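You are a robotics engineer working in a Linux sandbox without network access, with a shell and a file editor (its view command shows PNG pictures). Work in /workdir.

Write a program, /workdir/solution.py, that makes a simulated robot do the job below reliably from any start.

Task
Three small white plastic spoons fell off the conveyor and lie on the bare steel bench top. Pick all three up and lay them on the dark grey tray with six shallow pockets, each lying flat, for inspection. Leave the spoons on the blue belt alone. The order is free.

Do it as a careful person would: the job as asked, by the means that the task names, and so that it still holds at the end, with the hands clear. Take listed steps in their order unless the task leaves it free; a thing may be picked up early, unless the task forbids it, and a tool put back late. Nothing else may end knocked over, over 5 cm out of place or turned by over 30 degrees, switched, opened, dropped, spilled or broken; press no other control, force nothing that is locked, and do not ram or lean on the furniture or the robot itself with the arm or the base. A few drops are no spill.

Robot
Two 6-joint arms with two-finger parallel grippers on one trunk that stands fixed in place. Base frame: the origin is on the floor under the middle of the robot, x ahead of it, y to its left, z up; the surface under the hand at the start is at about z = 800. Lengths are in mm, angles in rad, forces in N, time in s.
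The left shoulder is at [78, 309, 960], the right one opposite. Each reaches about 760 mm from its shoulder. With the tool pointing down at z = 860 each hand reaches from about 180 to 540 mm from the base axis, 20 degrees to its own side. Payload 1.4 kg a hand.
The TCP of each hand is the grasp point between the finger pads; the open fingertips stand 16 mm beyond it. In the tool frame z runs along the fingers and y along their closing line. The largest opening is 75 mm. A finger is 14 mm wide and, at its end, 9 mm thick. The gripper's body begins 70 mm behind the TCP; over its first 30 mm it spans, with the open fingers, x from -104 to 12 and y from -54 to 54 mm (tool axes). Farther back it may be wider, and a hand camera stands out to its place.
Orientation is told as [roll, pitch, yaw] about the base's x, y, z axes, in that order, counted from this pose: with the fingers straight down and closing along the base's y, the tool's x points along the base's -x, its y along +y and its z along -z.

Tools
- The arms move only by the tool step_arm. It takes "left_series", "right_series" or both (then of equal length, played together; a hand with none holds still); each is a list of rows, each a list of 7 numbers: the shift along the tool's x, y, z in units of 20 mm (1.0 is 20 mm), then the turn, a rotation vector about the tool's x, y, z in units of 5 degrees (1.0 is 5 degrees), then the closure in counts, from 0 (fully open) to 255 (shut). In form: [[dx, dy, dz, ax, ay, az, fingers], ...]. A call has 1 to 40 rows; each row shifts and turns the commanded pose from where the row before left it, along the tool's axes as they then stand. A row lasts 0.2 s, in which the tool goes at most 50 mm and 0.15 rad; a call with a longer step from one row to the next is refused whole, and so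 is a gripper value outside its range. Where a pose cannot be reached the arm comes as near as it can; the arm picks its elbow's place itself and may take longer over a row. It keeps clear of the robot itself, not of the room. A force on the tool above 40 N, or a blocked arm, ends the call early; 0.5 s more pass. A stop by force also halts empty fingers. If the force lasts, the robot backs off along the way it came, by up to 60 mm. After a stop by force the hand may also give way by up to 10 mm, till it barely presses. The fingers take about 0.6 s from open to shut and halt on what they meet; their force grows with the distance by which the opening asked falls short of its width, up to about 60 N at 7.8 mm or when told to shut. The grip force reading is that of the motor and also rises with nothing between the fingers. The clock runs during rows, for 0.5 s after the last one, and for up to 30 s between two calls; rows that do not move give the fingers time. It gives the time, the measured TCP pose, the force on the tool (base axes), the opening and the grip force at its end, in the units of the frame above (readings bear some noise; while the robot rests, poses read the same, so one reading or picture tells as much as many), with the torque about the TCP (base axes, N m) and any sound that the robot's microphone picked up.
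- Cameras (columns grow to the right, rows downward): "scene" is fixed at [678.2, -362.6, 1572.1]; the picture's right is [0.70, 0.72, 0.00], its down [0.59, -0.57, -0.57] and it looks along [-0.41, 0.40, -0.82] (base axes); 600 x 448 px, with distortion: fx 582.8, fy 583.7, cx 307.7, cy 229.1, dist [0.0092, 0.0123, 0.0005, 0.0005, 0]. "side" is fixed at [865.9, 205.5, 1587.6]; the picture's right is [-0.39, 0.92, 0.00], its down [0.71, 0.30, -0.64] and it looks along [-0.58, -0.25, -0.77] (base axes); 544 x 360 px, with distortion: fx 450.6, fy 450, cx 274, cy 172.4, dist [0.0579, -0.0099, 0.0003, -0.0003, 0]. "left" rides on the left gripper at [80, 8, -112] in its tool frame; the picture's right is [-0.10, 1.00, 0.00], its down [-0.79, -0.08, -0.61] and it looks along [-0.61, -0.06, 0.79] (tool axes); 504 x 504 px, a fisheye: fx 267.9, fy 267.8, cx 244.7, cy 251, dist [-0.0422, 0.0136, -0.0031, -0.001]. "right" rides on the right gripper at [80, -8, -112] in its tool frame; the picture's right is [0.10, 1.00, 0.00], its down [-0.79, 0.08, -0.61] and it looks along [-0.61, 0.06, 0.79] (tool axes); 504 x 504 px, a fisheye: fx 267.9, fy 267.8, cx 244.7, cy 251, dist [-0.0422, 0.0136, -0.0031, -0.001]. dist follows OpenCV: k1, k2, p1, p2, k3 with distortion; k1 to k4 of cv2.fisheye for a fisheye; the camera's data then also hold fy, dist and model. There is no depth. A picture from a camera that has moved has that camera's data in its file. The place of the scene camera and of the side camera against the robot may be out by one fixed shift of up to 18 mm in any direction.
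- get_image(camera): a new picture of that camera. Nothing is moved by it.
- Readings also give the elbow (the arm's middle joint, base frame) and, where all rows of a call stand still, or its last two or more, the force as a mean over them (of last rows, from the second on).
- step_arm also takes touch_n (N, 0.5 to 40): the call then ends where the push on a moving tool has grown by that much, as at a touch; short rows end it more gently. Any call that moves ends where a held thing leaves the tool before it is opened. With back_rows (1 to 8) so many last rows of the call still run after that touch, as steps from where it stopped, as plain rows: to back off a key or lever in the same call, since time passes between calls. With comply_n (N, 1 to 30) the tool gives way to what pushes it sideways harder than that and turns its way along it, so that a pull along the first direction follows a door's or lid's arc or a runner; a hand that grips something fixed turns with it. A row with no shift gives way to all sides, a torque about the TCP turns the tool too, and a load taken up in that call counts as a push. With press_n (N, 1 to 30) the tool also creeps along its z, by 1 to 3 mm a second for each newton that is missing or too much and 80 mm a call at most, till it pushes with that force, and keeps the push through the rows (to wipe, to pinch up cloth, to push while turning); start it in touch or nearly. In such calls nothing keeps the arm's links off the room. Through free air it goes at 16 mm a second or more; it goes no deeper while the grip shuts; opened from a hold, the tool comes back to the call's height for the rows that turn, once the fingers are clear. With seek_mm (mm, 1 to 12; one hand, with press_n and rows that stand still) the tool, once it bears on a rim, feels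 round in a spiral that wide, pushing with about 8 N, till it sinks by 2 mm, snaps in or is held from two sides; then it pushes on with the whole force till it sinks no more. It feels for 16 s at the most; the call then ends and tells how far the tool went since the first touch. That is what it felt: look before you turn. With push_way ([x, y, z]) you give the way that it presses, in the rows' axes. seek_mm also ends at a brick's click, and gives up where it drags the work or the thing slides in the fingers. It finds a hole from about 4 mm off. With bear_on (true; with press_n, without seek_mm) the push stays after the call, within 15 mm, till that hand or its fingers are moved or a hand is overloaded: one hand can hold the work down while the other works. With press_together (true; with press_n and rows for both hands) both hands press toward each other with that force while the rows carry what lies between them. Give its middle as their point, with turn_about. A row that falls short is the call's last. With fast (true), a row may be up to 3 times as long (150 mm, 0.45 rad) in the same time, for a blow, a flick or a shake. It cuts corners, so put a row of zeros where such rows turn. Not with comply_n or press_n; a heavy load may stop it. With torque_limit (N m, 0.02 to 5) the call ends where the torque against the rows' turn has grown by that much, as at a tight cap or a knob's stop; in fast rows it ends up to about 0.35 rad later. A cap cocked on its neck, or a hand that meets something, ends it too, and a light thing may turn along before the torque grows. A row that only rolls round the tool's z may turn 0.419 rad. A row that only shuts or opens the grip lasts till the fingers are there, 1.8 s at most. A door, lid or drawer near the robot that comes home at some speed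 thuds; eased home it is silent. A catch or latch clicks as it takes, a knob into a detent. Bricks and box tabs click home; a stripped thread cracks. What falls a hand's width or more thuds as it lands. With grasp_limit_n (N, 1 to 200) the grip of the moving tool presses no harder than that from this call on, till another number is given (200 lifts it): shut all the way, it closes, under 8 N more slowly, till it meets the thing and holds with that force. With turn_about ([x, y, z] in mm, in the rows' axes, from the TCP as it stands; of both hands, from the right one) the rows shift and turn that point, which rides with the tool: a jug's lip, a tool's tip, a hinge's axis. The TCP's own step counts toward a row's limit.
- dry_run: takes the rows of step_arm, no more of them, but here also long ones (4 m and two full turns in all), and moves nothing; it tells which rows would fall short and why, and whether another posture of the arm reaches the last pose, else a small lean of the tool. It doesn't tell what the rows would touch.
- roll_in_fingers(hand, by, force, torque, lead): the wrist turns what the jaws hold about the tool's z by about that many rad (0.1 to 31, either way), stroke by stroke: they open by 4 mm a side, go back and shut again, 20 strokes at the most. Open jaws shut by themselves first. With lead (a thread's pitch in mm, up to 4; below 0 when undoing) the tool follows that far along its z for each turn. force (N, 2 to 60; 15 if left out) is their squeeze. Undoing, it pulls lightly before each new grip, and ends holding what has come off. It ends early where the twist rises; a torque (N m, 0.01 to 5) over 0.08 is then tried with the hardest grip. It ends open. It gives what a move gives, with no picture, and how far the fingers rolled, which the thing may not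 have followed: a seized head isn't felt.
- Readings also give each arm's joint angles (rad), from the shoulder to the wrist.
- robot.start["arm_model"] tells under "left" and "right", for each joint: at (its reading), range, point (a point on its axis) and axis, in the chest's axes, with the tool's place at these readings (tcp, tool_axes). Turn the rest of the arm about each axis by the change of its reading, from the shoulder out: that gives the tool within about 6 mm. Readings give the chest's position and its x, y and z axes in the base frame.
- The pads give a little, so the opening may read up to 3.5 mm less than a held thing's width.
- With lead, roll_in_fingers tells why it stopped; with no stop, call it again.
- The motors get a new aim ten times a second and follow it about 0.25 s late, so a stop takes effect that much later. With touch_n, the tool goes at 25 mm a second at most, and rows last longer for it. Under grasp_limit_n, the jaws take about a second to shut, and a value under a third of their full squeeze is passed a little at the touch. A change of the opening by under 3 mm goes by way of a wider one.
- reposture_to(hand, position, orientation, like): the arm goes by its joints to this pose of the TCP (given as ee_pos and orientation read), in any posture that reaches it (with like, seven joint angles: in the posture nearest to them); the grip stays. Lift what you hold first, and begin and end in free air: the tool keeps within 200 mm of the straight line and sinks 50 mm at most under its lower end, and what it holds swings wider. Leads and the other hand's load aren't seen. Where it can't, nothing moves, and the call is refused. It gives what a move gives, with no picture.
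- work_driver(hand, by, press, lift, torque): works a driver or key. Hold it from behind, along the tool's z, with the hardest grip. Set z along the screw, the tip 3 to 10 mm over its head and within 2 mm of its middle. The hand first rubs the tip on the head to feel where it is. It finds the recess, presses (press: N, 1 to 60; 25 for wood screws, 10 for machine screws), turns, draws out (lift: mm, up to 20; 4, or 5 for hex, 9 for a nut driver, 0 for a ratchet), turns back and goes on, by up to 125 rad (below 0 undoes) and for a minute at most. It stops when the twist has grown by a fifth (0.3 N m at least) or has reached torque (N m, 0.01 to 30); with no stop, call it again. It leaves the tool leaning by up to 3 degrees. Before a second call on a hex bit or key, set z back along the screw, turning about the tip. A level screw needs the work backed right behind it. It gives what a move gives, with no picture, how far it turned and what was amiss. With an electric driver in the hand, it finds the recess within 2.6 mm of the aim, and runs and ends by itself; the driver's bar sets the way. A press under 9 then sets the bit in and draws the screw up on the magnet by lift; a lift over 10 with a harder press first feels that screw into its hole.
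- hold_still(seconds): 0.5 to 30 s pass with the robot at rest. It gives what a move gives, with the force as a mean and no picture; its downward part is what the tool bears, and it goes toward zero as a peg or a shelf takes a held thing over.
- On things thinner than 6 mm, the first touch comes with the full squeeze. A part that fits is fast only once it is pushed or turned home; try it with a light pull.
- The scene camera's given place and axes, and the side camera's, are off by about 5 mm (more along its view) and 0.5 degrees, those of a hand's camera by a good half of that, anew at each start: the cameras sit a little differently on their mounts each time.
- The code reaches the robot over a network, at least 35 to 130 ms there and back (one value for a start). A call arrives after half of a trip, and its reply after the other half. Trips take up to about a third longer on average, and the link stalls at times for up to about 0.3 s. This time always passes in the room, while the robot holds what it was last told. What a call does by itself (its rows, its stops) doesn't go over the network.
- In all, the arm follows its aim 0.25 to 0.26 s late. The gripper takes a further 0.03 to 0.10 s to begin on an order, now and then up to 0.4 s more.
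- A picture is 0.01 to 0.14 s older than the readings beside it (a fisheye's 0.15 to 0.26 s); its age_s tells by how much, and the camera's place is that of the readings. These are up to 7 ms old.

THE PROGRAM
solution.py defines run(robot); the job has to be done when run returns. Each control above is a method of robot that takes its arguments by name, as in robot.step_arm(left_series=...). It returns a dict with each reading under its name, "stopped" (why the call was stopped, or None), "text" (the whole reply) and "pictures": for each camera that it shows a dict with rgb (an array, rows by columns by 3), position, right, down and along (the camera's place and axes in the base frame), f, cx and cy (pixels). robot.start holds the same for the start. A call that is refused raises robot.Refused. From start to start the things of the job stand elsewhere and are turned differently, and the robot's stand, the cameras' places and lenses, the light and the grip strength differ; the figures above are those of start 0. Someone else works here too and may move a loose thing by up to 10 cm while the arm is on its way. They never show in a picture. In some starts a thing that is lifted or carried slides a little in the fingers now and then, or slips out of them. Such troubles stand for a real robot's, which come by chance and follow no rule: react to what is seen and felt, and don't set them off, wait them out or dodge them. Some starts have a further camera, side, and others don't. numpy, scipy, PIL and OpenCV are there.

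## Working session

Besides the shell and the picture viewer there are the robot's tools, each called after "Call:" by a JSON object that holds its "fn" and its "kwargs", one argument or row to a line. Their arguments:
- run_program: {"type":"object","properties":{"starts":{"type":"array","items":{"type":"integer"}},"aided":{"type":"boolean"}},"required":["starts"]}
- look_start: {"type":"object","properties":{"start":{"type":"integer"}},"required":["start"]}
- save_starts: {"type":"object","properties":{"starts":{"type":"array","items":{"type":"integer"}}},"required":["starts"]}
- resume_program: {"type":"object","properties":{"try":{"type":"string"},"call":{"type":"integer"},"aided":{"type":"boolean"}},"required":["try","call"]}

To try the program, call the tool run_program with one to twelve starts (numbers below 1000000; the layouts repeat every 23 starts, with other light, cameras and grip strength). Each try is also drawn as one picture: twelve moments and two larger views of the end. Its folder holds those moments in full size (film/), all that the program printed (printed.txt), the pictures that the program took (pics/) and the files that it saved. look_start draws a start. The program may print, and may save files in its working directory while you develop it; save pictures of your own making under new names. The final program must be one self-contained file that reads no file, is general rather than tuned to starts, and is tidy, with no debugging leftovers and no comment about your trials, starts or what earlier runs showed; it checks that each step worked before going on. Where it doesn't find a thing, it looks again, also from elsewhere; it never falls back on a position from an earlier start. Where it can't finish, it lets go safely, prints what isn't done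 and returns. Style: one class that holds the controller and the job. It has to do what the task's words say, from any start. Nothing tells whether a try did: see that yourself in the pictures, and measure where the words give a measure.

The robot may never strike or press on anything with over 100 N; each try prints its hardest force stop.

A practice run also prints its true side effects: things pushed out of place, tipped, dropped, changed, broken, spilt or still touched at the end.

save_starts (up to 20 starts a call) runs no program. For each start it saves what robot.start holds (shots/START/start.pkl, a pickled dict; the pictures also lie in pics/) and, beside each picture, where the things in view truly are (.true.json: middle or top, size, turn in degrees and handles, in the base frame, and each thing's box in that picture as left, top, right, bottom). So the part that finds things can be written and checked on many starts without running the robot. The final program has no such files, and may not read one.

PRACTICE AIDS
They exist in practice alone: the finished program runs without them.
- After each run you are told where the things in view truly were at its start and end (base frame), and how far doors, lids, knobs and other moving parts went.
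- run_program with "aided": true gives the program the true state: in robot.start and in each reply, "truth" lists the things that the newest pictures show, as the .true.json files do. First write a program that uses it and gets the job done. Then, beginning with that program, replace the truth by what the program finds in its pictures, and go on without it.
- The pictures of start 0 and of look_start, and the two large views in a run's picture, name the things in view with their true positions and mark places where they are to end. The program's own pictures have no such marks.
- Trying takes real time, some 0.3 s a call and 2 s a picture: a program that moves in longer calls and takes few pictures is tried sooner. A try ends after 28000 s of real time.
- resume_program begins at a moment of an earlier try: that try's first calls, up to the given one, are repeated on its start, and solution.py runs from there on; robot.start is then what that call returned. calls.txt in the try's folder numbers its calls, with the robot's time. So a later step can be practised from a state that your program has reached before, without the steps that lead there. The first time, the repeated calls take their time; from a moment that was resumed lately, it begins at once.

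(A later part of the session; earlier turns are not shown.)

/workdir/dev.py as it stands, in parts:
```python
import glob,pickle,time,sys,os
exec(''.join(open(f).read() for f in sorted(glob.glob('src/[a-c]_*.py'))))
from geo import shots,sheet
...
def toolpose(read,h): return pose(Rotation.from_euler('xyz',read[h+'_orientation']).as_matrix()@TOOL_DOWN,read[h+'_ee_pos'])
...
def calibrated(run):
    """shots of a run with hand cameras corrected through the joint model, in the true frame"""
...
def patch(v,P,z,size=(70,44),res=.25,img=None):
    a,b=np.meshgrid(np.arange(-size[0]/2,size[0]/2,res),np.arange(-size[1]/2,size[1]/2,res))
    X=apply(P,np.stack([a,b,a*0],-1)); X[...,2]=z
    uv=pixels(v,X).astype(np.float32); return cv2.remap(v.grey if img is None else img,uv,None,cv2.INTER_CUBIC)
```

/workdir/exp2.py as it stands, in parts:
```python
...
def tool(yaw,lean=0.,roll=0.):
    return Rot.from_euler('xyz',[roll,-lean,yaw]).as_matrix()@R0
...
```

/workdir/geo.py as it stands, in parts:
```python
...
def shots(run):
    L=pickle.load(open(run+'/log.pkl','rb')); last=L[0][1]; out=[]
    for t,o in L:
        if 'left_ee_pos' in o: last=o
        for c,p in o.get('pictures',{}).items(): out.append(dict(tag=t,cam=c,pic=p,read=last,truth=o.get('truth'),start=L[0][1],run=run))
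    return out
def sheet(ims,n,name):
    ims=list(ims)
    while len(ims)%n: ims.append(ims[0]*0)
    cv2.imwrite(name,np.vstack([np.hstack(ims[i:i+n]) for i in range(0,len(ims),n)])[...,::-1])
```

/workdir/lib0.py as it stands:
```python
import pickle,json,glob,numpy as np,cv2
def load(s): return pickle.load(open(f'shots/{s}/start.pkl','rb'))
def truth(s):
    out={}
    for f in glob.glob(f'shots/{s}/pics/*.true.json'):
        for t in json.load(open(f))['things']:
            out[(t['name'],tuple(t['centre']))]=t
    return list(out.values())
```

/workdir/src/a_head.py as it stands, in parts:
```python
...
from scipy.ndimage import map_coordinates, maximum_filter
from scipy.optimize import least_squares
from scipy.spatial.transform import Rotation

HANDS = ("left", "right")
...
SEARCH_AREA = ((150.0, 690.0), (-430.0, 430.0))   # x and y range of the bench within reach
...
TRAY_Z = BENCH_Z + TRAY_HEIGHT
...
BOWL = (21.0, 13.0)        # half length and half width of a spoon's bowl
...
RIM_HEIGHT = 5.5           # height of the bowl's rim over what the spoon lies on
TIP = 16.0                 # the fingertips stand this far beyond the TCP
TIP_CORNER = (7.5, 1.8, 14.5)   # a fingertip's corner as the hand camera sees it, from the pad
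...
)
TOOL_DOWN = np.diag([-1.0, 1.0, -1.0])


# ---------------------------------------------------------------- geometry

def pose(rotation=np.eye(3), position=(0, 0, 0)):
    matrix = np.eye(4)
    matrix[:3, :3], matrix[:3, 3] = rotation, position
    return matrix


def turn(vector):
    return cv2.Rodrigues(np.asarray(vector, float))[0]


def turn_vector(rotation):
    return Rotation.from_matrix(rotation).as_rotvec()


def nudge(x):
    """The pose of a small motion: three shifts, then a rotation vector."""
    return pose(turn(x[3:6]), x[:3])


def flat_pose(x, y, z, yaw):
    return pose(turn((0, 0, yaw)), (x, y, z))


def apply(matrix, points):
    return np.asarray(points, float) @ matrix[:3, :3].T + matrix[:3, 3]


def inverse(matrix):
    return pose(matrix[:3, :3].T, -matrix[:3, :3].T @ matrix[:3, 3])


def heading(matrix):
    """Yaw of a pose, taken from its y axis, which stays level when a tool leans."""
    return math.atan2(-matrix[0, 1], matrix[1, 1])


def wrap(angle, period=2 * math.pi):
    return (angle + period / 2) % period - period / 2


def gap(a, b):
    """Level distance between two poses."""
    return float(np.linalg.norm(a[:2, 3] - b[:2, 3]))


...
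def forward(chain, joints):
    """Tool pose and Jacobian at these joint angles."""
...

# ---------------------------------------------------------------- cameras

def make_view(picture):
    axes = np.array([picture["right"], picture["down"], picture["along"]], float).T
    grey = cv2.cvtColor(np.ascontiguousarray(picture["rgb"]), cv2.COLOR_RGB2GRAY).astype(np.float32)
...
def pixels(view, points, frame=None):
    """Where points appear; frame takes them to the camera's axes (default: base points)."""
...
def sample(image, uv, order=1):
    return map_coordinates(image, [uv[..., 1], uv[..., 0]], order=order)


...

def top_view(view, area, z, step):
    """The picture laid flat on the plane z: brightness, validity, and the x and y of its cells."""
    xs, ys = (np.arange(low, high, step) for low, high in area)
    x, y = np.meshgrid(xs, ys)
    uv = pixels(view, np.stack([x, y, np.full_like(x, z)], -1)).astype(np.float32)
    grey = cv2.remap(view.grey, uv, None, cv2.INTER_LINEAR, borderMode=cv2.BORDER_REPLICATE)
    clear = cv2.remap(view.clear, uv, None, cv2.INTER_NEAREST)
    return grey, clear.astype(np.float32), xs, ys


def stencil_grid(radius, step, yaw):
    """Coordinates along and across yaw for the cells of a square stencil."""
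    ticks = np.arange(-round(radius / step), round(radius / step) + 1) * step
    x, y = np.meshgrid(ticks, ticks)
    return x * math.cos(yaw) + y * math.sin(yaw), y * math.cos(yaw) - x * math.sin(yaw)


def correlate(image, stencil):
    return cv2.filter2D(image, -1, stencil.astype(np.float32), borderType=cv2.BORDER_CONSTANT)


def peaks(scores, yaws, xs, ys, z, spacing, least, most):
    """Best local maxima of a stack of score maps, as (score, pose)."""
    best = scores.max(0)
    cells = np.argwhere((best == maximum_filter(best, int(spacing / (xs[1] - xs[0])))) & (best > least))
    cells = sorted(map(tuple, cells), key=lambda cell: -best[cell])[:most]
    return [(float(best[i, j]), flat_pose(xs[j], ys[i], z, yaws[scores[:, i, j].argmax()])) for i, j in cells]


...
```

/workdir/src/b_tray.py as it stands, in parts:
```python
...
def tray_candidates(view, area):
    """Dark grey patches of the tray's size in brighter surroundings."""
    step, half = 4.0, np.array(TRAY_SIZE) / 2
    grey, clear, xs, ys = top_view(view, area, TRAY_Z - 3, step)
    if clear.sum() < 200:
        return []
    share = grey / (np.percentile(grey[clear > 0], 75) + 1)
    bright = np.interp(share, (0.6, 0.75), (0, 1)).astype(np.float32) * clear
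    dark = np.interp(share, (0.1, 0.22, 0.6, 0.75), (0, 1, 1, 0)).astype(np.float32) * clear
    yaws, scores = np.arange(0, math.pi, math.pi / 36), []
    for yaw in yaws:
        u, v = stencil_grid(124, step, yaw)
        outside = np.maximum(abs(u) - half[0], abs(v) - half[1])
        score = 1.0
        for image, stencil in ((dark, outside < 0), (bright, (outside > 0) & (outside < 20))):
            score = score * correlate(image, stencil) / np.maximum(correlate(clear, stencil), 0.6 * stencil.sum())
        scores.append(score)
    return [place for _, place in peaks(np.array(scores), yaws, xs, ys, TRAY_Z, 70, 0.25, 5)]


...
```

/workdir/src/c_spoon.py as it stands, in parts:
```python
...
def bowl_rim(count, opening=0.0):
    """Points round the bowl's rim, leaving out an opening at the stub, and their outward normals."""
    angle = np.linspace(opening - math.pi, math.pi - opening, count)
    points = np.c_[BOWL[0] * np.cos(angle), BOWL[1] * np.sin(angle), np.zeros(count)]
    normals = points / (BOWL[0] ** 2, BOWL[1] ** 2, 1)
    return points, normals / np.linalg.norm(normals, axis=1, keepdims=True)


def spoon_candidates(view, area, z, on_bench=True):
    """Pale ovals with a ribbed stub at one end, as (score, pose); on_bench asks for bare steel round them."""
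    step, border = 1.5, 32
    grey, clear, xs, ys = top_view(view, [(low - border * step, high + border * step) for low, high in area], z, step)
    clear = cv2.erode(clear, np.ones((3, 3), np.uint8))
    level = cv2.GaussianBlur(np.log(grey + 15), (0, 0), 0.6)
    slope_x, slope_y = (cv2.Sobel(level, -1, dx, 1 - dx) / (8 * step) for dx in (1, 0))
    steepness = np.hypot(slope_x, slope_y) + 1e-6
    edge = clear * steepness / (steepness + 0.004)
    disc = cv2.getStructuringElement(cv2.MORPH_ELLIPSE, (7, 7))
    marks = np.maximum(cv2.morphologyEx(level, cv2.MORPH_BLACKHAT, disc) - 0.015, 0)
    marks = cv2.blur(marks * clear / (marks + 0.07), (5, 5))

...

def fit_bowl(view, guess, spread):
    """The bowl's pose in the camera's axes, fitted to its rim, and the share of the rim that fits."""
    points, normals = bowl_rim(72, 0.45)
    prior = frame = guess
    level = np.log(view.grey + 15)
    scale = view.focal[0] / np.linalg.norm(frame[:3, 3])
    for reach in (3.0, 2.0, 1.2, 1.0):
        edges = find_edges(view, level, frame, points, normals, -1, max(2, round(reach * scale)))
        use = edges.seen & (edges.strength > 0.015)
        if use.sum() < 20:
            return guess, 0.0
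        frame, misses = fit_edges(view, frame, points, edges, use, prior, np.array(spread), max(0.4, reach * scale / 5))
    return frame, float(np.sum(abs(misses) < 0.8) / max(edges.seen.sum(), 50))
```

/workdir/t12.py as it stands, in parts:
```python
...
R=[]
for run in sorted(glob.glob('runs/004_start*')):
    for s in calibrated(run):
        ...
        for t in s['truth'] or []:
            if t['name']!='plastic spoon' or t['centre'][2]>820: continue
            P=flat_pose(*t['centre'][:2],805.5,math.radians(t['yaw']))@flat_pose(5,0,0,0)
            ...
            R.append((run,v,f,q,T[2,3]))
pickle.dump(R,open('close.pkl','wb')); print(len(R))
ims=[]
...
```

View /workdir/v/a.png

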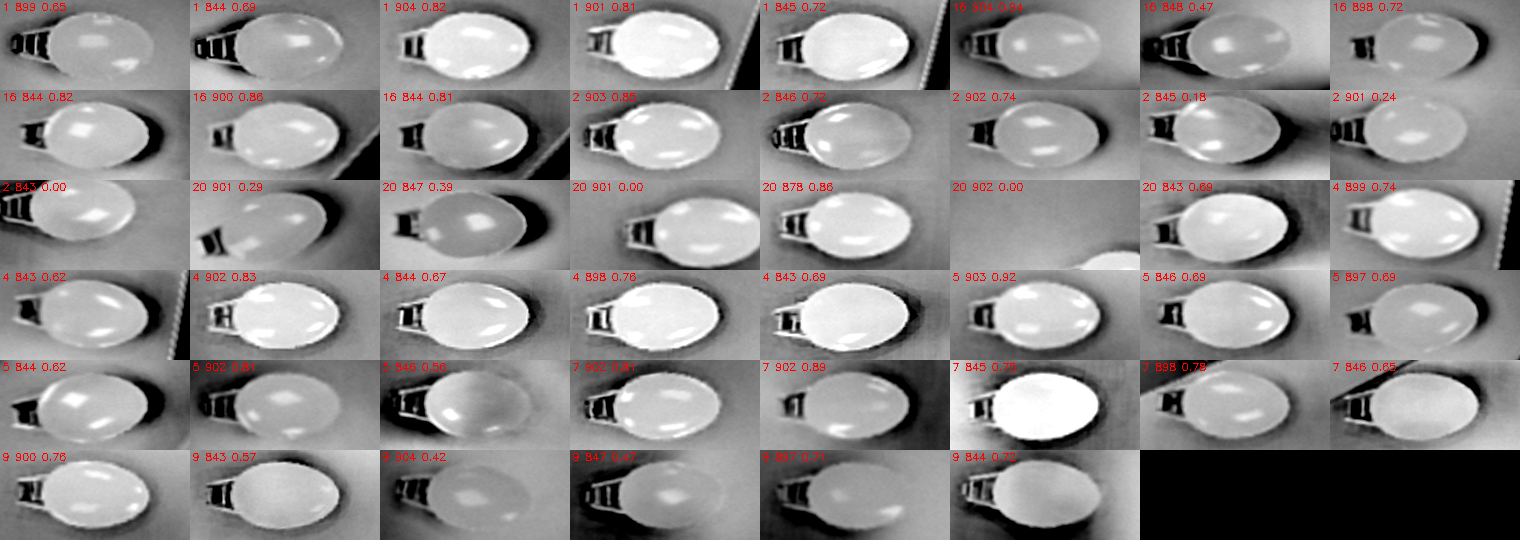

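```bash
cd /workdir; cat > t13.py <<'EOF'
exec(open('dev.py').read())
R=pickle.load(open('close.pkl','rb'))
def band(v,P,res=.25):
    p=np.log(patch(v,P,P[2,3],(76,40),res)+15); d=cv2.GaussianBlur(p,(0,0),.3/res)-cv2.GaussianBlur(p,(0,0),1.3/res)
    return d/(abs(d)+.02)
G={True:[],False:[]}
for run,v,f,q,z in R:
    if q<.68: continue
    P=v.pose@f; near=inverse(P)[:3,3]@np.eye(3); near=(inverse(P)@v.pose)[0,3]<0
    G[bool(near)].append(band(v,P))
ims=[]
for k in G:
    m=np.mean(G[k],0); m=(m+m[::-1])/2; im=cv2.cvtColor(cv2.resize(np.clip(128+m*170,0,255).astype(np.uint8),None,fx=2.5,fy=2.5,interpolation=cv2.INTER_CUBIC),cv2.COLOR_GRAY2RGB)
    for a in range(-35,36,5):
        for b in range(-15,16,5): cv2.circle(im,(int((a+38)*10),int((b+20)*10)),1,(255,0,0),-1)
    for p in bowl_rim(72)[0]: cv2.circle(im,(int((p[0]+38)*10),int((p[1]+20)*10)),1,(0,200,0),-1)
    cv2.putText(im,f'stub near {k} {len(G[k])}',(2,14),0,.5,(255,0,0)); ims.append(im)
sheet(ims,2,'v/a.png')
EOF
python t13.py
```

```text
(no output)
```

View /workdir/v/a.png

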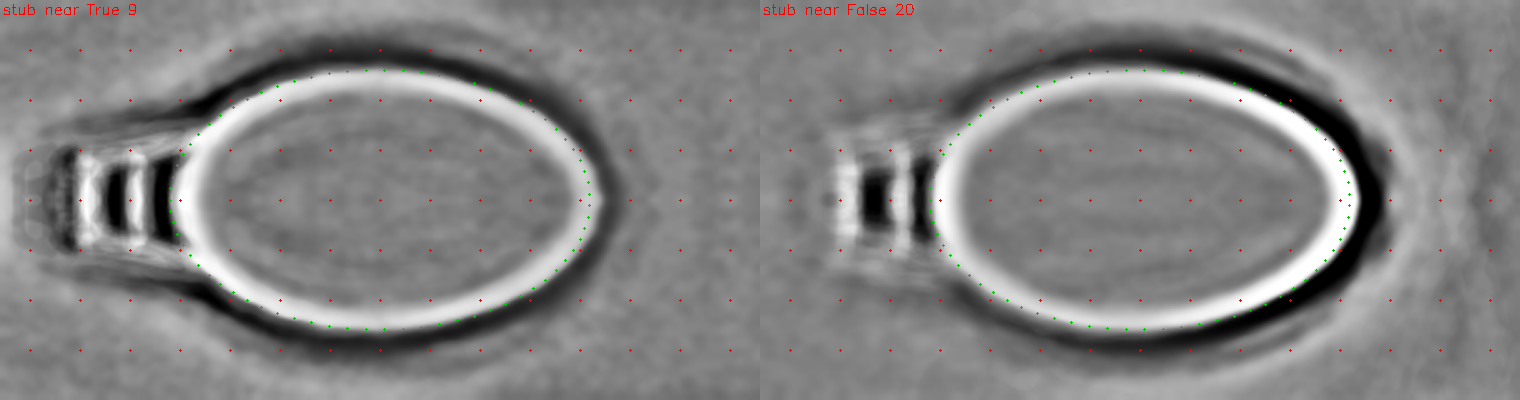

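```bash
cd /workdir; python - <<'EOF'
s=open('src/a_head.py').read()
old=s[s.index('def top_view'):s.index('def stencil_grid')]
new='''def top_view(view, area, plane, step):
    """The picture laid flat on a plane: brightness, validity, and the x and y of its cells."""
    xs, ys = (np.arange(low, high, step) for low, high in area)
    x, y = np.meshgrid(xs, ys)
    uv = pixels(view, apply(plane, np.stack([x, y, np.zeros_like(x)], -1))).astype(np.float32)
    grey = cv2.remap(view.grey, uv, None, cv2.INTER_CUBIC, borderMode=cv2.BORDER_REPLICATE)
    clear = cv2.remap(view.clear, uv, None, cv2.INTER_NEAREST)
    return np.maximum(grey, 0), clear.astype(np.float32), xs, ys


'''
open('src/a_head.py','w').write(s.replace(old,new))
s=open('src/b_tray.py').read()
open('src/b_tray.py','w').write(s.replace("top_view(view, area, TRAY_Z - 3, step)","top_view(view, area, flat_pose(0, 0, TRAY_Z - 3, 0), step)"))
s=open('src/c_spoon.py').read()
s=s.replace("""    grey, clear, xs, ys = top_view(view, [(low - border * step, high + border * step) for low, high in area], z, step)
""","""    area = [(low - border * step, high + border * step) for low, high in area]
    grey, clear, xs, ys = top_view(view, area, flat_pose(0, 0, z, 0), step)
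""")
s=s[:s.index('def fit_bowl')]+'''def spoon_pattern():
    """Points of a spoon that look brighter (weight > 0) or darker than their surroundings."""
    rim, normals = bowl_rim(56, 0.45)
    rim[:, 1] *= 0.99 - 0.002 * rim[:, 0]
    across = np.linspace(-2.8, 2.8, 5)
    bars = [np.c_[np.full(5, -x), across, np.zeros(5)] for x in (20.0, 22.1, 24.3, 26.6, 29.3)]
    rail = np.linspace((-21, 5.8, 0), (-29, 4.3, 0), 5)
    parts = [(rim - 0.8 * normals, 1), (rim + 1.3 * normals, -1), (rail, 1), (rail * (1, -1, 1), 1),
             *zip(bars, (1, -2.5, 1.5, -2.5, 1.5))]
    weights = np.concatenate([np.full(len(points), float(weight)) for points, weight in parts])
    return np.vstack([points for points, _ in parts]), weights / abs(weights).sum()


def match_spoon(view, guess, reach=6.0, swing=0.5):
    """Best fit of the spoon's pattern in the plane of a guessed pose, either way round, as (score, pose)."""
    step, half = 0.4, reach + 40
    grey = top_view(view, [(-half, half)] * 2, guess, step)[0]
    level = np.log(grey + 15)
    band = cv2.GaussianBlur(level, (0, 0), 0.3 / step) - cv2.GaussianBlur(level, (0, 0), 1.3 / step)
    band /= abs(band) + 0.015
    points, weights = spoon_pattern()
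    fits = []
    for end in (0, math.pi):
        best = np.array([0, 0, end], float)
        for span, count in (((reach, reach, swing), 2 * round(reach) + 1), ((1, 1, 0.1), 7), ((0.3, 0.3, 0.03), 7)):
            shifts_x, shifts_y, yaws = (middle + np.linspace(-s, s, count) for middle, s in zip(best, span))
            shifts = np.stack(np.meshgrid(shifts_x, shifts_y), -1).reshape(-1, 1, 2)
            scores = np.array([sample(band, (apply(flat_pose(half, half, 0, yaw), points)[:, :2] + shifts) / step) @ weights
                               for yaw in yaws])
            k, i = np.unravel_index(scores.argmax(), scores.shape)
            best = np.r_[shifts[i, 0], yaws[k]]
        fits.append((float(scores.max()), guess @ flat_pose(best[0], best[1], 0, best[2])))
    return max(fits, key=lambda fit: fit[0])
'''
open('src/c_spoon.py','w').write(s)
EOF
cat > t14.py <<'EOF'
exec(open('dev.py').read().replace("exec(''.join(","exec(''.join(").replace("sorted(glob.glob('src/[a-c]_*.py'))))","sorted(glob.glob('src/[a-c]_*.py'))).replace('return max(fits, key=lambda fit: fit[0])','return max(fits, key=lambda fit: fit[0])+(min(f[0] for f in fits),)'))"))
np.set_printoptions(linewidth=200,suppress=True)
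rec=[]
for run in sorted(glob.glob('runs/004_start*')):
    for s in calibrated(run):
        if s['cam'] not in HANDS or s['tag']=='start': continue
        v=s['view']; 
        T=[flat_pose(*t['centre'][:2],805.5,math.radians(t['yaw']))@flat_pose(5,0,0,0) for t in s['truth'] or [] if t['name']=='plastic spoon' and t['centre'][2]<820]
        c=v.pose[:2,3]; area=[(max(lo,m-300),min(hi,m+300)) for (lo,hi),m in zip(SEARCH_AREA,c)]
        for sc,P in spoon_candidates(v,area,805.5):
            if sc<.3: continue
            t=time.time(); m,Q,m2=match_spoon(v,P); dt=time.time()-t
            tt=[t for t in T if gap(t,P)<22]
            p=patch(v,Q,805.5,(76,36),.5); p=np.clip((p-np.median(p))*2.5+150,0,255).astype(np.uint8)
            rec.append(dict(run=run,true=bool(tt),sc=sc,m=m,m2=m2,dist=np.linalg.norm(v.pose[:3,3]-P[:3,3]),dy=math.degrees(wrap(heading(Q)-heading(tt[0]))) if tt else 0,im=cv2.cvtColor(p,cv2.COLOR_GRAY2RGB)))
pickle.dump(rec,open('rec.pkl','wb')); print(dt)
for lo,hi in((0,190),(190,260),(260,340),(340,500)):
    T=[r for r in rec if r['true'] and lo<=r['dist']<hi];F=[r for r in rec if not r['true'] and lo<=r['dist']<hi]
    print(lo,len(T),'m',np.percentile([r['m'] for r in T],[0,5,10,25,50]).round(2),'margin',np.percentile([r['m']-r['m2'] for r in T],[0,10,50]).round(2),'flip',sum(abs(r['dy'])>90 for r in T),'dy',np.percentile([abs((r['dy']+90)%180-90) for r in T],[50,90,100]).round(1),'false',np.sort([r['m'] for r in F])[::-1][:8].round(2))
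EOF
time python t14.py
```

```text
0.16549062728881836
0 33 m [0.13 0.35 0.4  0.55 0.7 ] margin [0.01 0.09 0.24] flip 0 dy [ 0.6  2.2 75.1] false [0.3  0.29 0.27 0.27 0.26 0.26 0.25 0.25]
190 59 m [0.18 0.34 0.4  0.53 0.65] margin [0.02 0.12 0.24] flip 0 dy [ 0.6  2.  73. ] false [0.64 0.4  0.35 0.35 0.32 0.31 0.28 0.27]
260 44 m [0.16 0.34 0.39 0.47 0.56] margin [0.   0.09 0.2 ] flip 0 dy [ 0.7  2.2 29.3] false [0.29 0.28 0.26 0.26 0.25 0.25 0.24 0.24]
340 62 m [0.14 0.19 0.3  0.35 0.42] margin [0.   0.07 0.13] flip 3 dy [ 0.7  1.9 81.8] false [0.42 0.36 0.25 0.24 0.24 0.23 0.23 0.22]
real	3m54.401s
user	3m46.858s
sys	0m5.293s
```

```bash
cd /workdir; cat > t10.py <<'EOF'
import pickle,numpy as np,cv2
from geo import sheet
R=pickle.load(open('rec.pkl','rb'))
def lab(r):
    im=r['im'].copy(); cv2.putText(im,f"{r['run'][14:]} {r['sc']:.2f} m{r['m']:.2f} {r['dist']:.0f}",(2,10),0,.35,(255,0,0)); return im
T=sorted([r for r in R if r['true'] and r['dist']<340],key=lambda r:r['m'])[:16]; F=sorted([r for r in R if not r['true']],key=lambda r:-r['m'])[:16]
sheet([lab(r) for r in T+F],8,'v/a.png')
EOF
python t10.py
```

```text
(no output)
```

View /workdir/v/a.png

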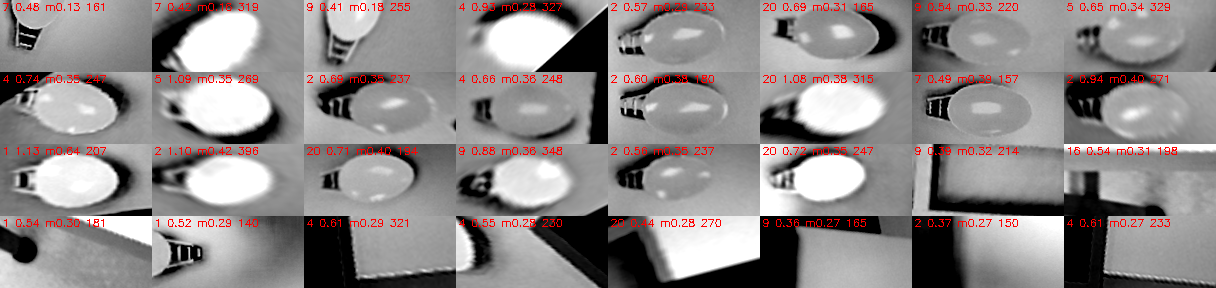

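```bash
cd /workdir; cp src/c_spoon.py v/c_spoon_old.py; cat > src/c_spoon.py <<'EOF'


# ---------------------------------------------------------------- spoons
# A spoon's pose has its origin in the middle of the bowl's rim and its x axis away from the stub.

def spoon_pattern():
    """Points of a spoon that look brighter (weight > 0) or darker than what is round them."""
    angle = np.linspace(0.45 - math.pi, math.pi - 0.45, 56)
    rim = np.c_[BOWL[0] * np.cos(angle), BOWL[1] * np.sin(angle) * (0.99 - 0.04 * np.cos(angle)), 0 * angle]
    outward = rim / (BOWL[0] ** 2, BOWL[1] ** 2, 1)
    outward /= np.linalg.norm(outward, axis=1, keepdims=True)
    rail = np.linspace((-21, 5.8, 0), (-29, 4.3, 0), 5)
    parts = [(rim - 0.8 * outward, 1), (rim + 1.3 * outward, -1), (rail, 1), (rail * (1, -1, 1), 1)]
    for x, weight in ((-20.0, 1), (-22.1, -2.5), (-24.3, 1.5), (-26.6, -2.5), (-29.3, 1.5)):   # the stub's ribs
        parts.append((np.linspace((x, -2.8, 0), (x, 2.8, 0), 5), weight))
    weights = np.concatenate([np.full(len(points), float(weight)) for points, weight in parts])
    return np.vstack([points for points, _ in parts]), weights / abs(weights).sum()


def fine_detail(grey, step):
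    """Thin bright and dark marks of a flat view, scaled to -1 .. 1 whatever their contrast."""
    level = np.log(grey + 15)
    band = cv2.GaussianBlur(level, (0, 0), 0.3 / step) - cv2.GaussianBlur(level, (0, 0), 1.3 / step)
    return band / (abs(band) + 0.015)


def match_spoon(view, guess, reach=2.0, swing=0.15):
    """The best fit of the spoon's pattern near a guessed pose and in its plane, as (score, pose)."""
    step, half = 0.4, reach + 38
    detail = fine_detail(top_view(view, [(-half, half)] * 2, guess, step)[0], step)
    points, weights = spoon_pattern()
    best = np.zeros(3)
    for span, count in (((reach, reach, swing), 2 * round(reach) + 1), ((0.8, 0.8, 0.06), 7), ((0.2, 0.2, 0.02), 5)):
        xs, ys, yaws = (middle + np.linspace(-size, size, count) for middle, size in zip(best, span))
        shifts = np.stack(np.meshgrid(xs, ys), -1).reshape(-1, 1, 2)
        scores = np.array([sample(detail, (apply(flat_pose(half, half, 0, yaw), points)[:, :2] + shifts) / step) @ weights
                           for yaw in yaws])
        k, i = np.unravel_index(scores.argmax(), scores.shape)
        best = np.r_[shifts[i, 0], yaws[k]]
    return float(scores.max()), guess @ flat_pose(best[0], best[1], 0, best[2])


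def find_spoons(view, area, z):
    """Pale things with a spoon's outline and stub whose rim lies at height z, as (score, pose), best first."""
    step, radius = 0.8, 32
    area = [(low - radius, high + radius) for low, high in area]
    grey, clear, xs, ys = top_view(view, area, flat_pose(0, 0, z, 0), step)
    detail = fine_detail(grey, step) * clear
    steel = np.percentile(view.grey[view.clear > 0], 70)
    pale = np.clip(5 * grey / steel - 2.3, 0, 1) * clear
    flaws = cv2.blur(1 - pale + 0.5 * abs(detail), (round(15 / step),) * 2)
    points, weights = spoon_pattern()
    yaws, scores = np.arange(-math.pi, math.pi, math.pi / 30), []
    middle = round(radius / step)
    for yaw in yaws:
        stencil = np.zeros((2 * middle + 1,) * 2)
        cells = np.round(apply(flat_pose(0, 0, 0, yaw), points) / step).astype(int) + middle
        np.add.at(stencil, (cells[:, 1], cells[:, 0]), weights)
        scores.append(correlate(detail, stencil) - 0.4 * flaws)
    found = [match_spoon(view, place) for _, place in peaks(np.array(scores), yaws, xs, ys, z, 40, 0.1, 7)]
    return sorted(found, key=lambda spoon: -spoon[0])
EOF
cat > t14.py <<'EOF'
exec(open('dev.py').read())
np.set_printoptions(linewidth=200,suppress=True)
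from multiprocessing import Pool
cv2.setNumThreads(1)
def one(run):
    rec=[]
    for s in calibrated(run):
        if s['cam'] not in HANDS or s['tag']=='start': continue
        v=s['view']; 
        T=[flat_pose(*t['centre'][:2],805.5,math.radians(t['yaw']))@flat_pose(5,0,0,0) for t in s['truth'] or [] if t['name']=='plastic spoon' and t['centre'][2]<820]
        c=v.pose[:2,3]+(60,0); area=[(max(lo,m-250),min(hi,m+250)) for (lo,hi),m in zip(SEARCH_AREA,c)]
        t=time.time(); F=find_spoons(v,area,805.5); dt=time.time()-t
        for t in T:
            if not any(gap(t,Q)<22 for _,Q in F) and all(lo<m<hi for (lo,hi),m in zip(area,t[:2,3])) and sample(v.clear,pixels(v,apply(t,[(-28,0,0),(20,0,0),(0,12,0),(0,-12,0)])),0).all(): F.append((0,t))
        for m,Q in F:
            tt=[t for t in T if gap(t,Q)<22]
            p=patch(v,Q,805.5,(76,36),.5); p=np.clip((p-np.median(p))*2.5+150,0,255).astype(np.uint8)
            rec.append(dict(run=run,dt=dt,true=bool(tt),sc=0,m=m,dist=np.linalg.norm(v.pose[:3,3]-Q[:3,3]),dy=math.degrees(wrap(heading(Q)-heading(tt[0]))) if tt else 0,im=cv2.cvtColor(p,cv2.COLOR_GRAY2RGB)))
    return rec
import multiprocessing as mp
rec=sum(mp.get_context('fork').Pool(2).map(one,sorted(glob.glob('runs/004_start*'))),[])
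pickle.dump(rec,open('rec.pkl','wb')); print(np.median([r['dt'] for r in rec]))
for lo,hi in((0,190),(190,260),(260,340),(340,500)):
    T=[r for r in rec if r['true'] and lo<=r['dist']<hi];F=[r for r in rec if not r['true'] and lo<=r['dist']<hi]
    print(lo,len(T),'m',np.percentile([r['m'] for r in T],[0,5,10,25,50]).round(2),'flip',sum(abs(r['dy'])>90 for r in T),'dy',np.percentile([abs((r['dy']+90)%180-90) for r in T],[50,90,100]).round(1),'false',np.sort([r['m'] for r in F])[::-1][:8].round(2))
EOF
time python t14.py; python t10.py
```

```text
3.159630537033081
0 35 m [0.23 0.35 0.4  0.56 0.7 ] flip 1 dy [ 0.6  1.9 83.6] false [0.36 0.34 0.33 0.31 0.31 0.3  0.3  0.3 ]
190 64 m [0.   0.24 0.35 0.52 0.65] flip 2 dy [ 0.6  2.8 79.4] false [0.64 0.4  0.36 0.36 0.35 0.34 0.34 0.32]
260 44 m [0.   0.29 0.36 0.47 0.56] flip 1 dy [ 0.4  1.9 83.1] false [0.33 0.33 0.32 0.31 0.3  0.3  0.29 0.29]
340 50 m [0.   0.27 0.32 0.35 0.42] flip 0 dy [0.6 1.4 2.3] false [0.32 0.32 0.3  0.29 0.28 0.28 0.27 0.27]
real	4m5.448s
user	7m8.330s
sys	0m27.767s
```

View /workdir/v/a.png

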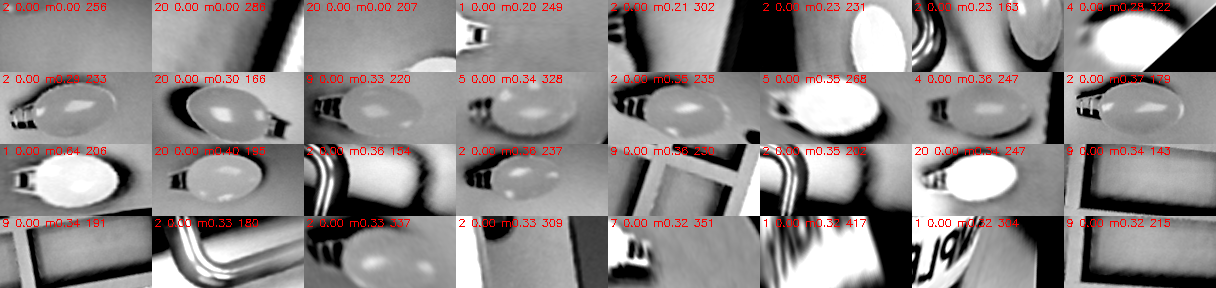

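```bash
cd /workdir; python - <<'EOF'
s=open('src/c_spoon.py').read()
s=s.replace("step, radius = 0.8, 32","step, radius = 0.9, 32").replace("math.pi / 30)","math.pi / 27)")
s=s.replace("""    found = [match_spoon(view, place) for _, place in peaks(np.array(scores), yaws, xs, ys, z, 40, 0.1, 7)]
""","""    found = []
    for _, place in peaks(np.array(scores), yaws, xs, ys, z, 40, 0.1, 7):
        score, place = match_spoon(view, place)
        cell = (place[None, :2, 3] - (xs[0], ys[0])) / step
        found.append((score - 0.5 * max(sample(flaws, cell)[0] - 0.2, 0), place))
""")
open('src/c_spoon.py','w').write(s)
s=open('src/a_head.py').read()
s=s.replace('''TOOL_DOWN = np.diag([-1.0, 1.0, -1.0])
''','''TOOL_DOWN = np.diag([-1.0, 1.0, -1.0])
FINGER_HALF_WIDTH = 7.0
FULL_OPENING = 75.0
OPENING = 40.0             # leaves room round a spoon, and keeps the fingers off its neighbours
GRIP_FORCE = 12.0
HELD_WIDTH = (21.0, 29.0)  # what the opening reads on a bowl

# How far each joint's aim must lead it before it moves; the shoulder (second) sticks the most.
FRICTION = np.array([0.003, 0.011, 0.006, 0.003, 0.004, 0.004])
SHOULDER, ELBOW, WRIST_ROLL = 1, 2, 5
POSE_WEIGHTS = np.array([1, 1, 1, 25, 25, 40])     # what a mm and a rad of pose error count
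# How far the joints' true angles and the arm's true place may lie from the readings.
ARM_ERRORS = np.array([0.015, 0.02, 0.02, 0.05, 0.04, 0.05, 5, 5, 5])

# Heights of the fingertips over the surface that they work on.
LOOK_HEIGHT = 55.0
CARRY_HEIGHT = 35.0
AIM_HEIGHT = 13.0
RELEASE_HEIGHT = 2.0

PARK = (250.0, 330.0, 990.0)
SURVEY_POINTS = ((320, 260), (480, 220), (480, 50), (320, 60))    # y counts toward the hand's own side
SURVEY_TURNS = (0.0, 0.7, -0.7, 1.3)
LEANS = np.radians([0, 7, 14, 20, 25, 30])
SPOON_SCORE = 0.3          # the least score at which a find counts as a spoon
ROUNDS = 24
''')
s=s.replace('''

# ---------------------------------------------------------------- cameras
''','''

def solve_arm(chain, tool):
    """Joint angles, elbow up, that bring the tool as near to a pose as they can, and the miss that is left."""
    def bearing(point):
        return math.atan2(point[1] - chain.points[0, 1], point[0] - chain.points[0, 0])

    swing = (bearing(tool[:3, 3]) - bearing(chain.points[3])) * chain.axes[0, 2]
    roll = wrap(heading(tool) - bearing(tool[:3, 3])) * chain.axes[WRIST_ROLL, 2]
    joints = np.array([chain.at[0] + swing, 0.7, 2.0, 0.7, math.pi / 2, np.clip(roll, -2, 2)])
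    weights = np.array([1, 1, 1, 200, 200, 200])
    for _ in range(25):
        reached, slope = forward(chain, joints)
        miss, slope = difference(tool, reached) * weights, slope * weights[:, None]
        if np.linalg.norm(miss) < 0.1:
            break
        change = np.linalg.solve(slope.T @ slope + 30 * np.eye(6), slope.T @ miss)
        joints = np.clip(joints + change * min(1, 0.4 / abs(change).max()), *chain.limits.T)
    return joints, float(np.linalg.norm(miss))


def rows_between(first, last, pace):
    """Rows without the closure that lead straight from one tool pose to another, pace mm at a time."""
    yaws = heading(first), heading(last)
    start, end = (turn((0, 0, -yaw)) @ matrix[:3, :3] for yaw, matrix in zip(yaws, (first, last)))
    tilt, shift = turn_vector(start.T @ end), last[:3, 3] - first[:3, 3]
    count = math.ceil(max(np.linalg.norm(shift) / pace, (abs(yaws[1] - yaws[0]) + np.linalg.norm(tilt)) / 0.13, 1))
    path = [pose(turn((0, 0, np.interp(s, (0, 1), yaws))) @ start @ turn(s * tilt), first[:3, 3] + s * shift)
            for s in np.linspace(0, 1, count + 1)]
    steps = [inverse(before) @ after for before, after in zip(path, path[1:])]
    return [np.r_[step[:3, 3] / 20, np.degrees(turn_vector(step[:3, :3])) / 5].tolist() for step in steps]


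def tool_over(place, lean, height=0.0):
    """The tool whose pads straddle a bowl at this place, leaning along it, its tips height over the support."""
    lowest = TIP * math.cos(lean) + FINGER_HALF_WIDTH * math.sin(lean)
    back = (lowest - RIM_HEIGHT) * math.tan(lean) - 4 * math.sin(lean)
    return place @ pose(turn((0, -lean, 0)) @ TOOL_DOWN, (-back, 0, lowest - RIM_HEIGHT + height))


# ---------------------------------------------------------------- cameras
''')
s=s.replace('''def gap(a, b):''','''def difference(a, b):
    """The shift and the rotation vector, in base axes, that take pose b to pose a."""
    return np.r_[a[:3, 3] - b[:3, 3], turn_vector(a[:3, :3] @ b[:3, :3].T)]


def raised(matrix, height):
    return pose(position=(0, 0, height)) @ matrix


def gap(a, b):''')
s=s.replace('''def top_view(''','''def fingertip_shift(views, tool_in_camera, opening):
    """How far the fingertips stand from where they should appear, in the camera's axes."""
    brightest = np.max([view.grey / np.percentile(view.grey, 75) for view in views], 0)
    shifts = []
    for side in (-1, 1):
        corner = np.array(TIP_CORNER) * (1, side, 1) + (0, side * opening / 2, 0)
        expected = pixels(views[0], corner, tool_in_camera)
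        left, top = np.round(expected).astype(int) - 14
        window = brightest[top:top + 29, left:left + 29]
        dark, bright = np.percentile(window, (3, 70))
        rows, columns = np.nonzero(window < (dark + bright) / 2)
        if dark < 0.6 * bright and rows.min() > 0:
            seen = np.array([left + columns[rows <= rows.min() + 2].mean(), top + rows.min()])
            shifts.append((seen - expected) / views[0].focal * np.linalg.norm(apply(tool_in_camera, corner)))
    return np.r_[np.mean(shifts, 0), 0] if len(shifts) == 2 else np.zeros(3)


def top_view(''')
s=s.replace("from scipy.optimize import least_squares\n","")
open('src/a_head.py','w').write(s)
EOF
cat > t15.py <<'EOF'
exec(open('dev.py').read())
np.set_printoptions(linewidth=200,suppress=True,precision=1)
ims=[]
for run in sorted(glob.glob('runs/004_start*')):
    S=shots(run)
    for h in HANDS:
        Q=[s for s in S if s['cam']==h and s['tag']!='start']; V=[make_view(s['pic']) for s in Q]
        tc=inverse(V[0].pose)@toolpose(Q[0]['read'],h); w=Q[0]['read'][h+'_grip_width']
        sh=[fingertip_shift(V[i::3],tc,w) for i in range(3)]; print(run,h,*sh)
        im=cv2.resize(Q[0]['pic']['rgb'],None,fx=2,fy=2,interpolation=cv2.INTER_CUBIC); t2=pose(position=sh[0])@tc
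        for side in(-1,1):
            c=np.array(TIP_CORNER)*(1,side,1)+(0,side*w/2,0)
            for T,col in((tc,(255,0,0)),(t2,(0,255,0))): cv2.circle(im,tuple(np.round(pixels(V[0],c,T)*2+.5).astype(int).tolist()),1,col,-1)
        ims.append(im[380:520,360:640])
sheet(ims,4,'v/a.png')
EOF
sed -i 's/^from geo import/from scipy.optimize import least_squares\nfrom geo import/' dev.py; python t15.py
```

```text
runs/004_start1 left [0.3 2.1 0. ] [ 1.4 -1.8  0. ] [0.4 2.1 0. ]
runs/004_start1 right [-1.4  0.2  0. ] [-1.5  0.2  0. ] [-1.5  0.2  0. ]
runs/004_start16 left [ 0.5 -2.7  0. ] [ 0.5 -2.7  0. ] [0. 0. 0.]
runs/004_start16 right [1.3 0.5 0. ] [1.4 0.5 0. ] [1.4 0.5 0. ]
runs/004_start2 left [-0.1  1.9  0. ] [-0.1  1.9  0. ] [-0.1  1.6  0. ]
runs/004_start2 right [-1.   0.2  0. ] [-1.   0.2  0. ] [-1.   0.2  0. ]
runs/004_start20 left [1.8 1.7 0. ] [0. 0. 0.] [1.8 1.7 0. ]
runs/004_start20 right [-2.7 -0.6  0. ] [-2.8 -0.6  0. ] [-2.7 -0.6  0. ]
runs/004_start4 left [1.2 2.2 0. ] [1.2 2.2 0. ] [1.2 2.2 0. ]
runs/004_start4 right [-2.2  2.2  0. ] [-2.2  2.2  0. ] [-2.2  2.2  0. ]
runs/004_start5 left [0.1 3.4 0. ] [0.1 3.4 0. ] [0.1 3.4 0. ]
runs/004_start5 right [-2.9  0.4  0. ] [-2.8  0.4  0. ] [ 2.3 -0.4  0. ]
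runs/004_start7 left [-4.  -2.6  0. ] [-3.9 -2.6  0. ] [-3.9 -2.6  0. ]
runs/004_start7 right [-1.2  1.6  0. ] [-1.1  1.6  0. ] [-1.2  1.6  0. ]
runs/004_start9 left [-0.7  0.   0. ] [-0.7  0.   0. ] [-0.7  0.   0. ]
runs/004_start9 right [-2.1  1.5  0. ] [-2.1  1.5  0. ] [-2.1  1.5  0. ]
```

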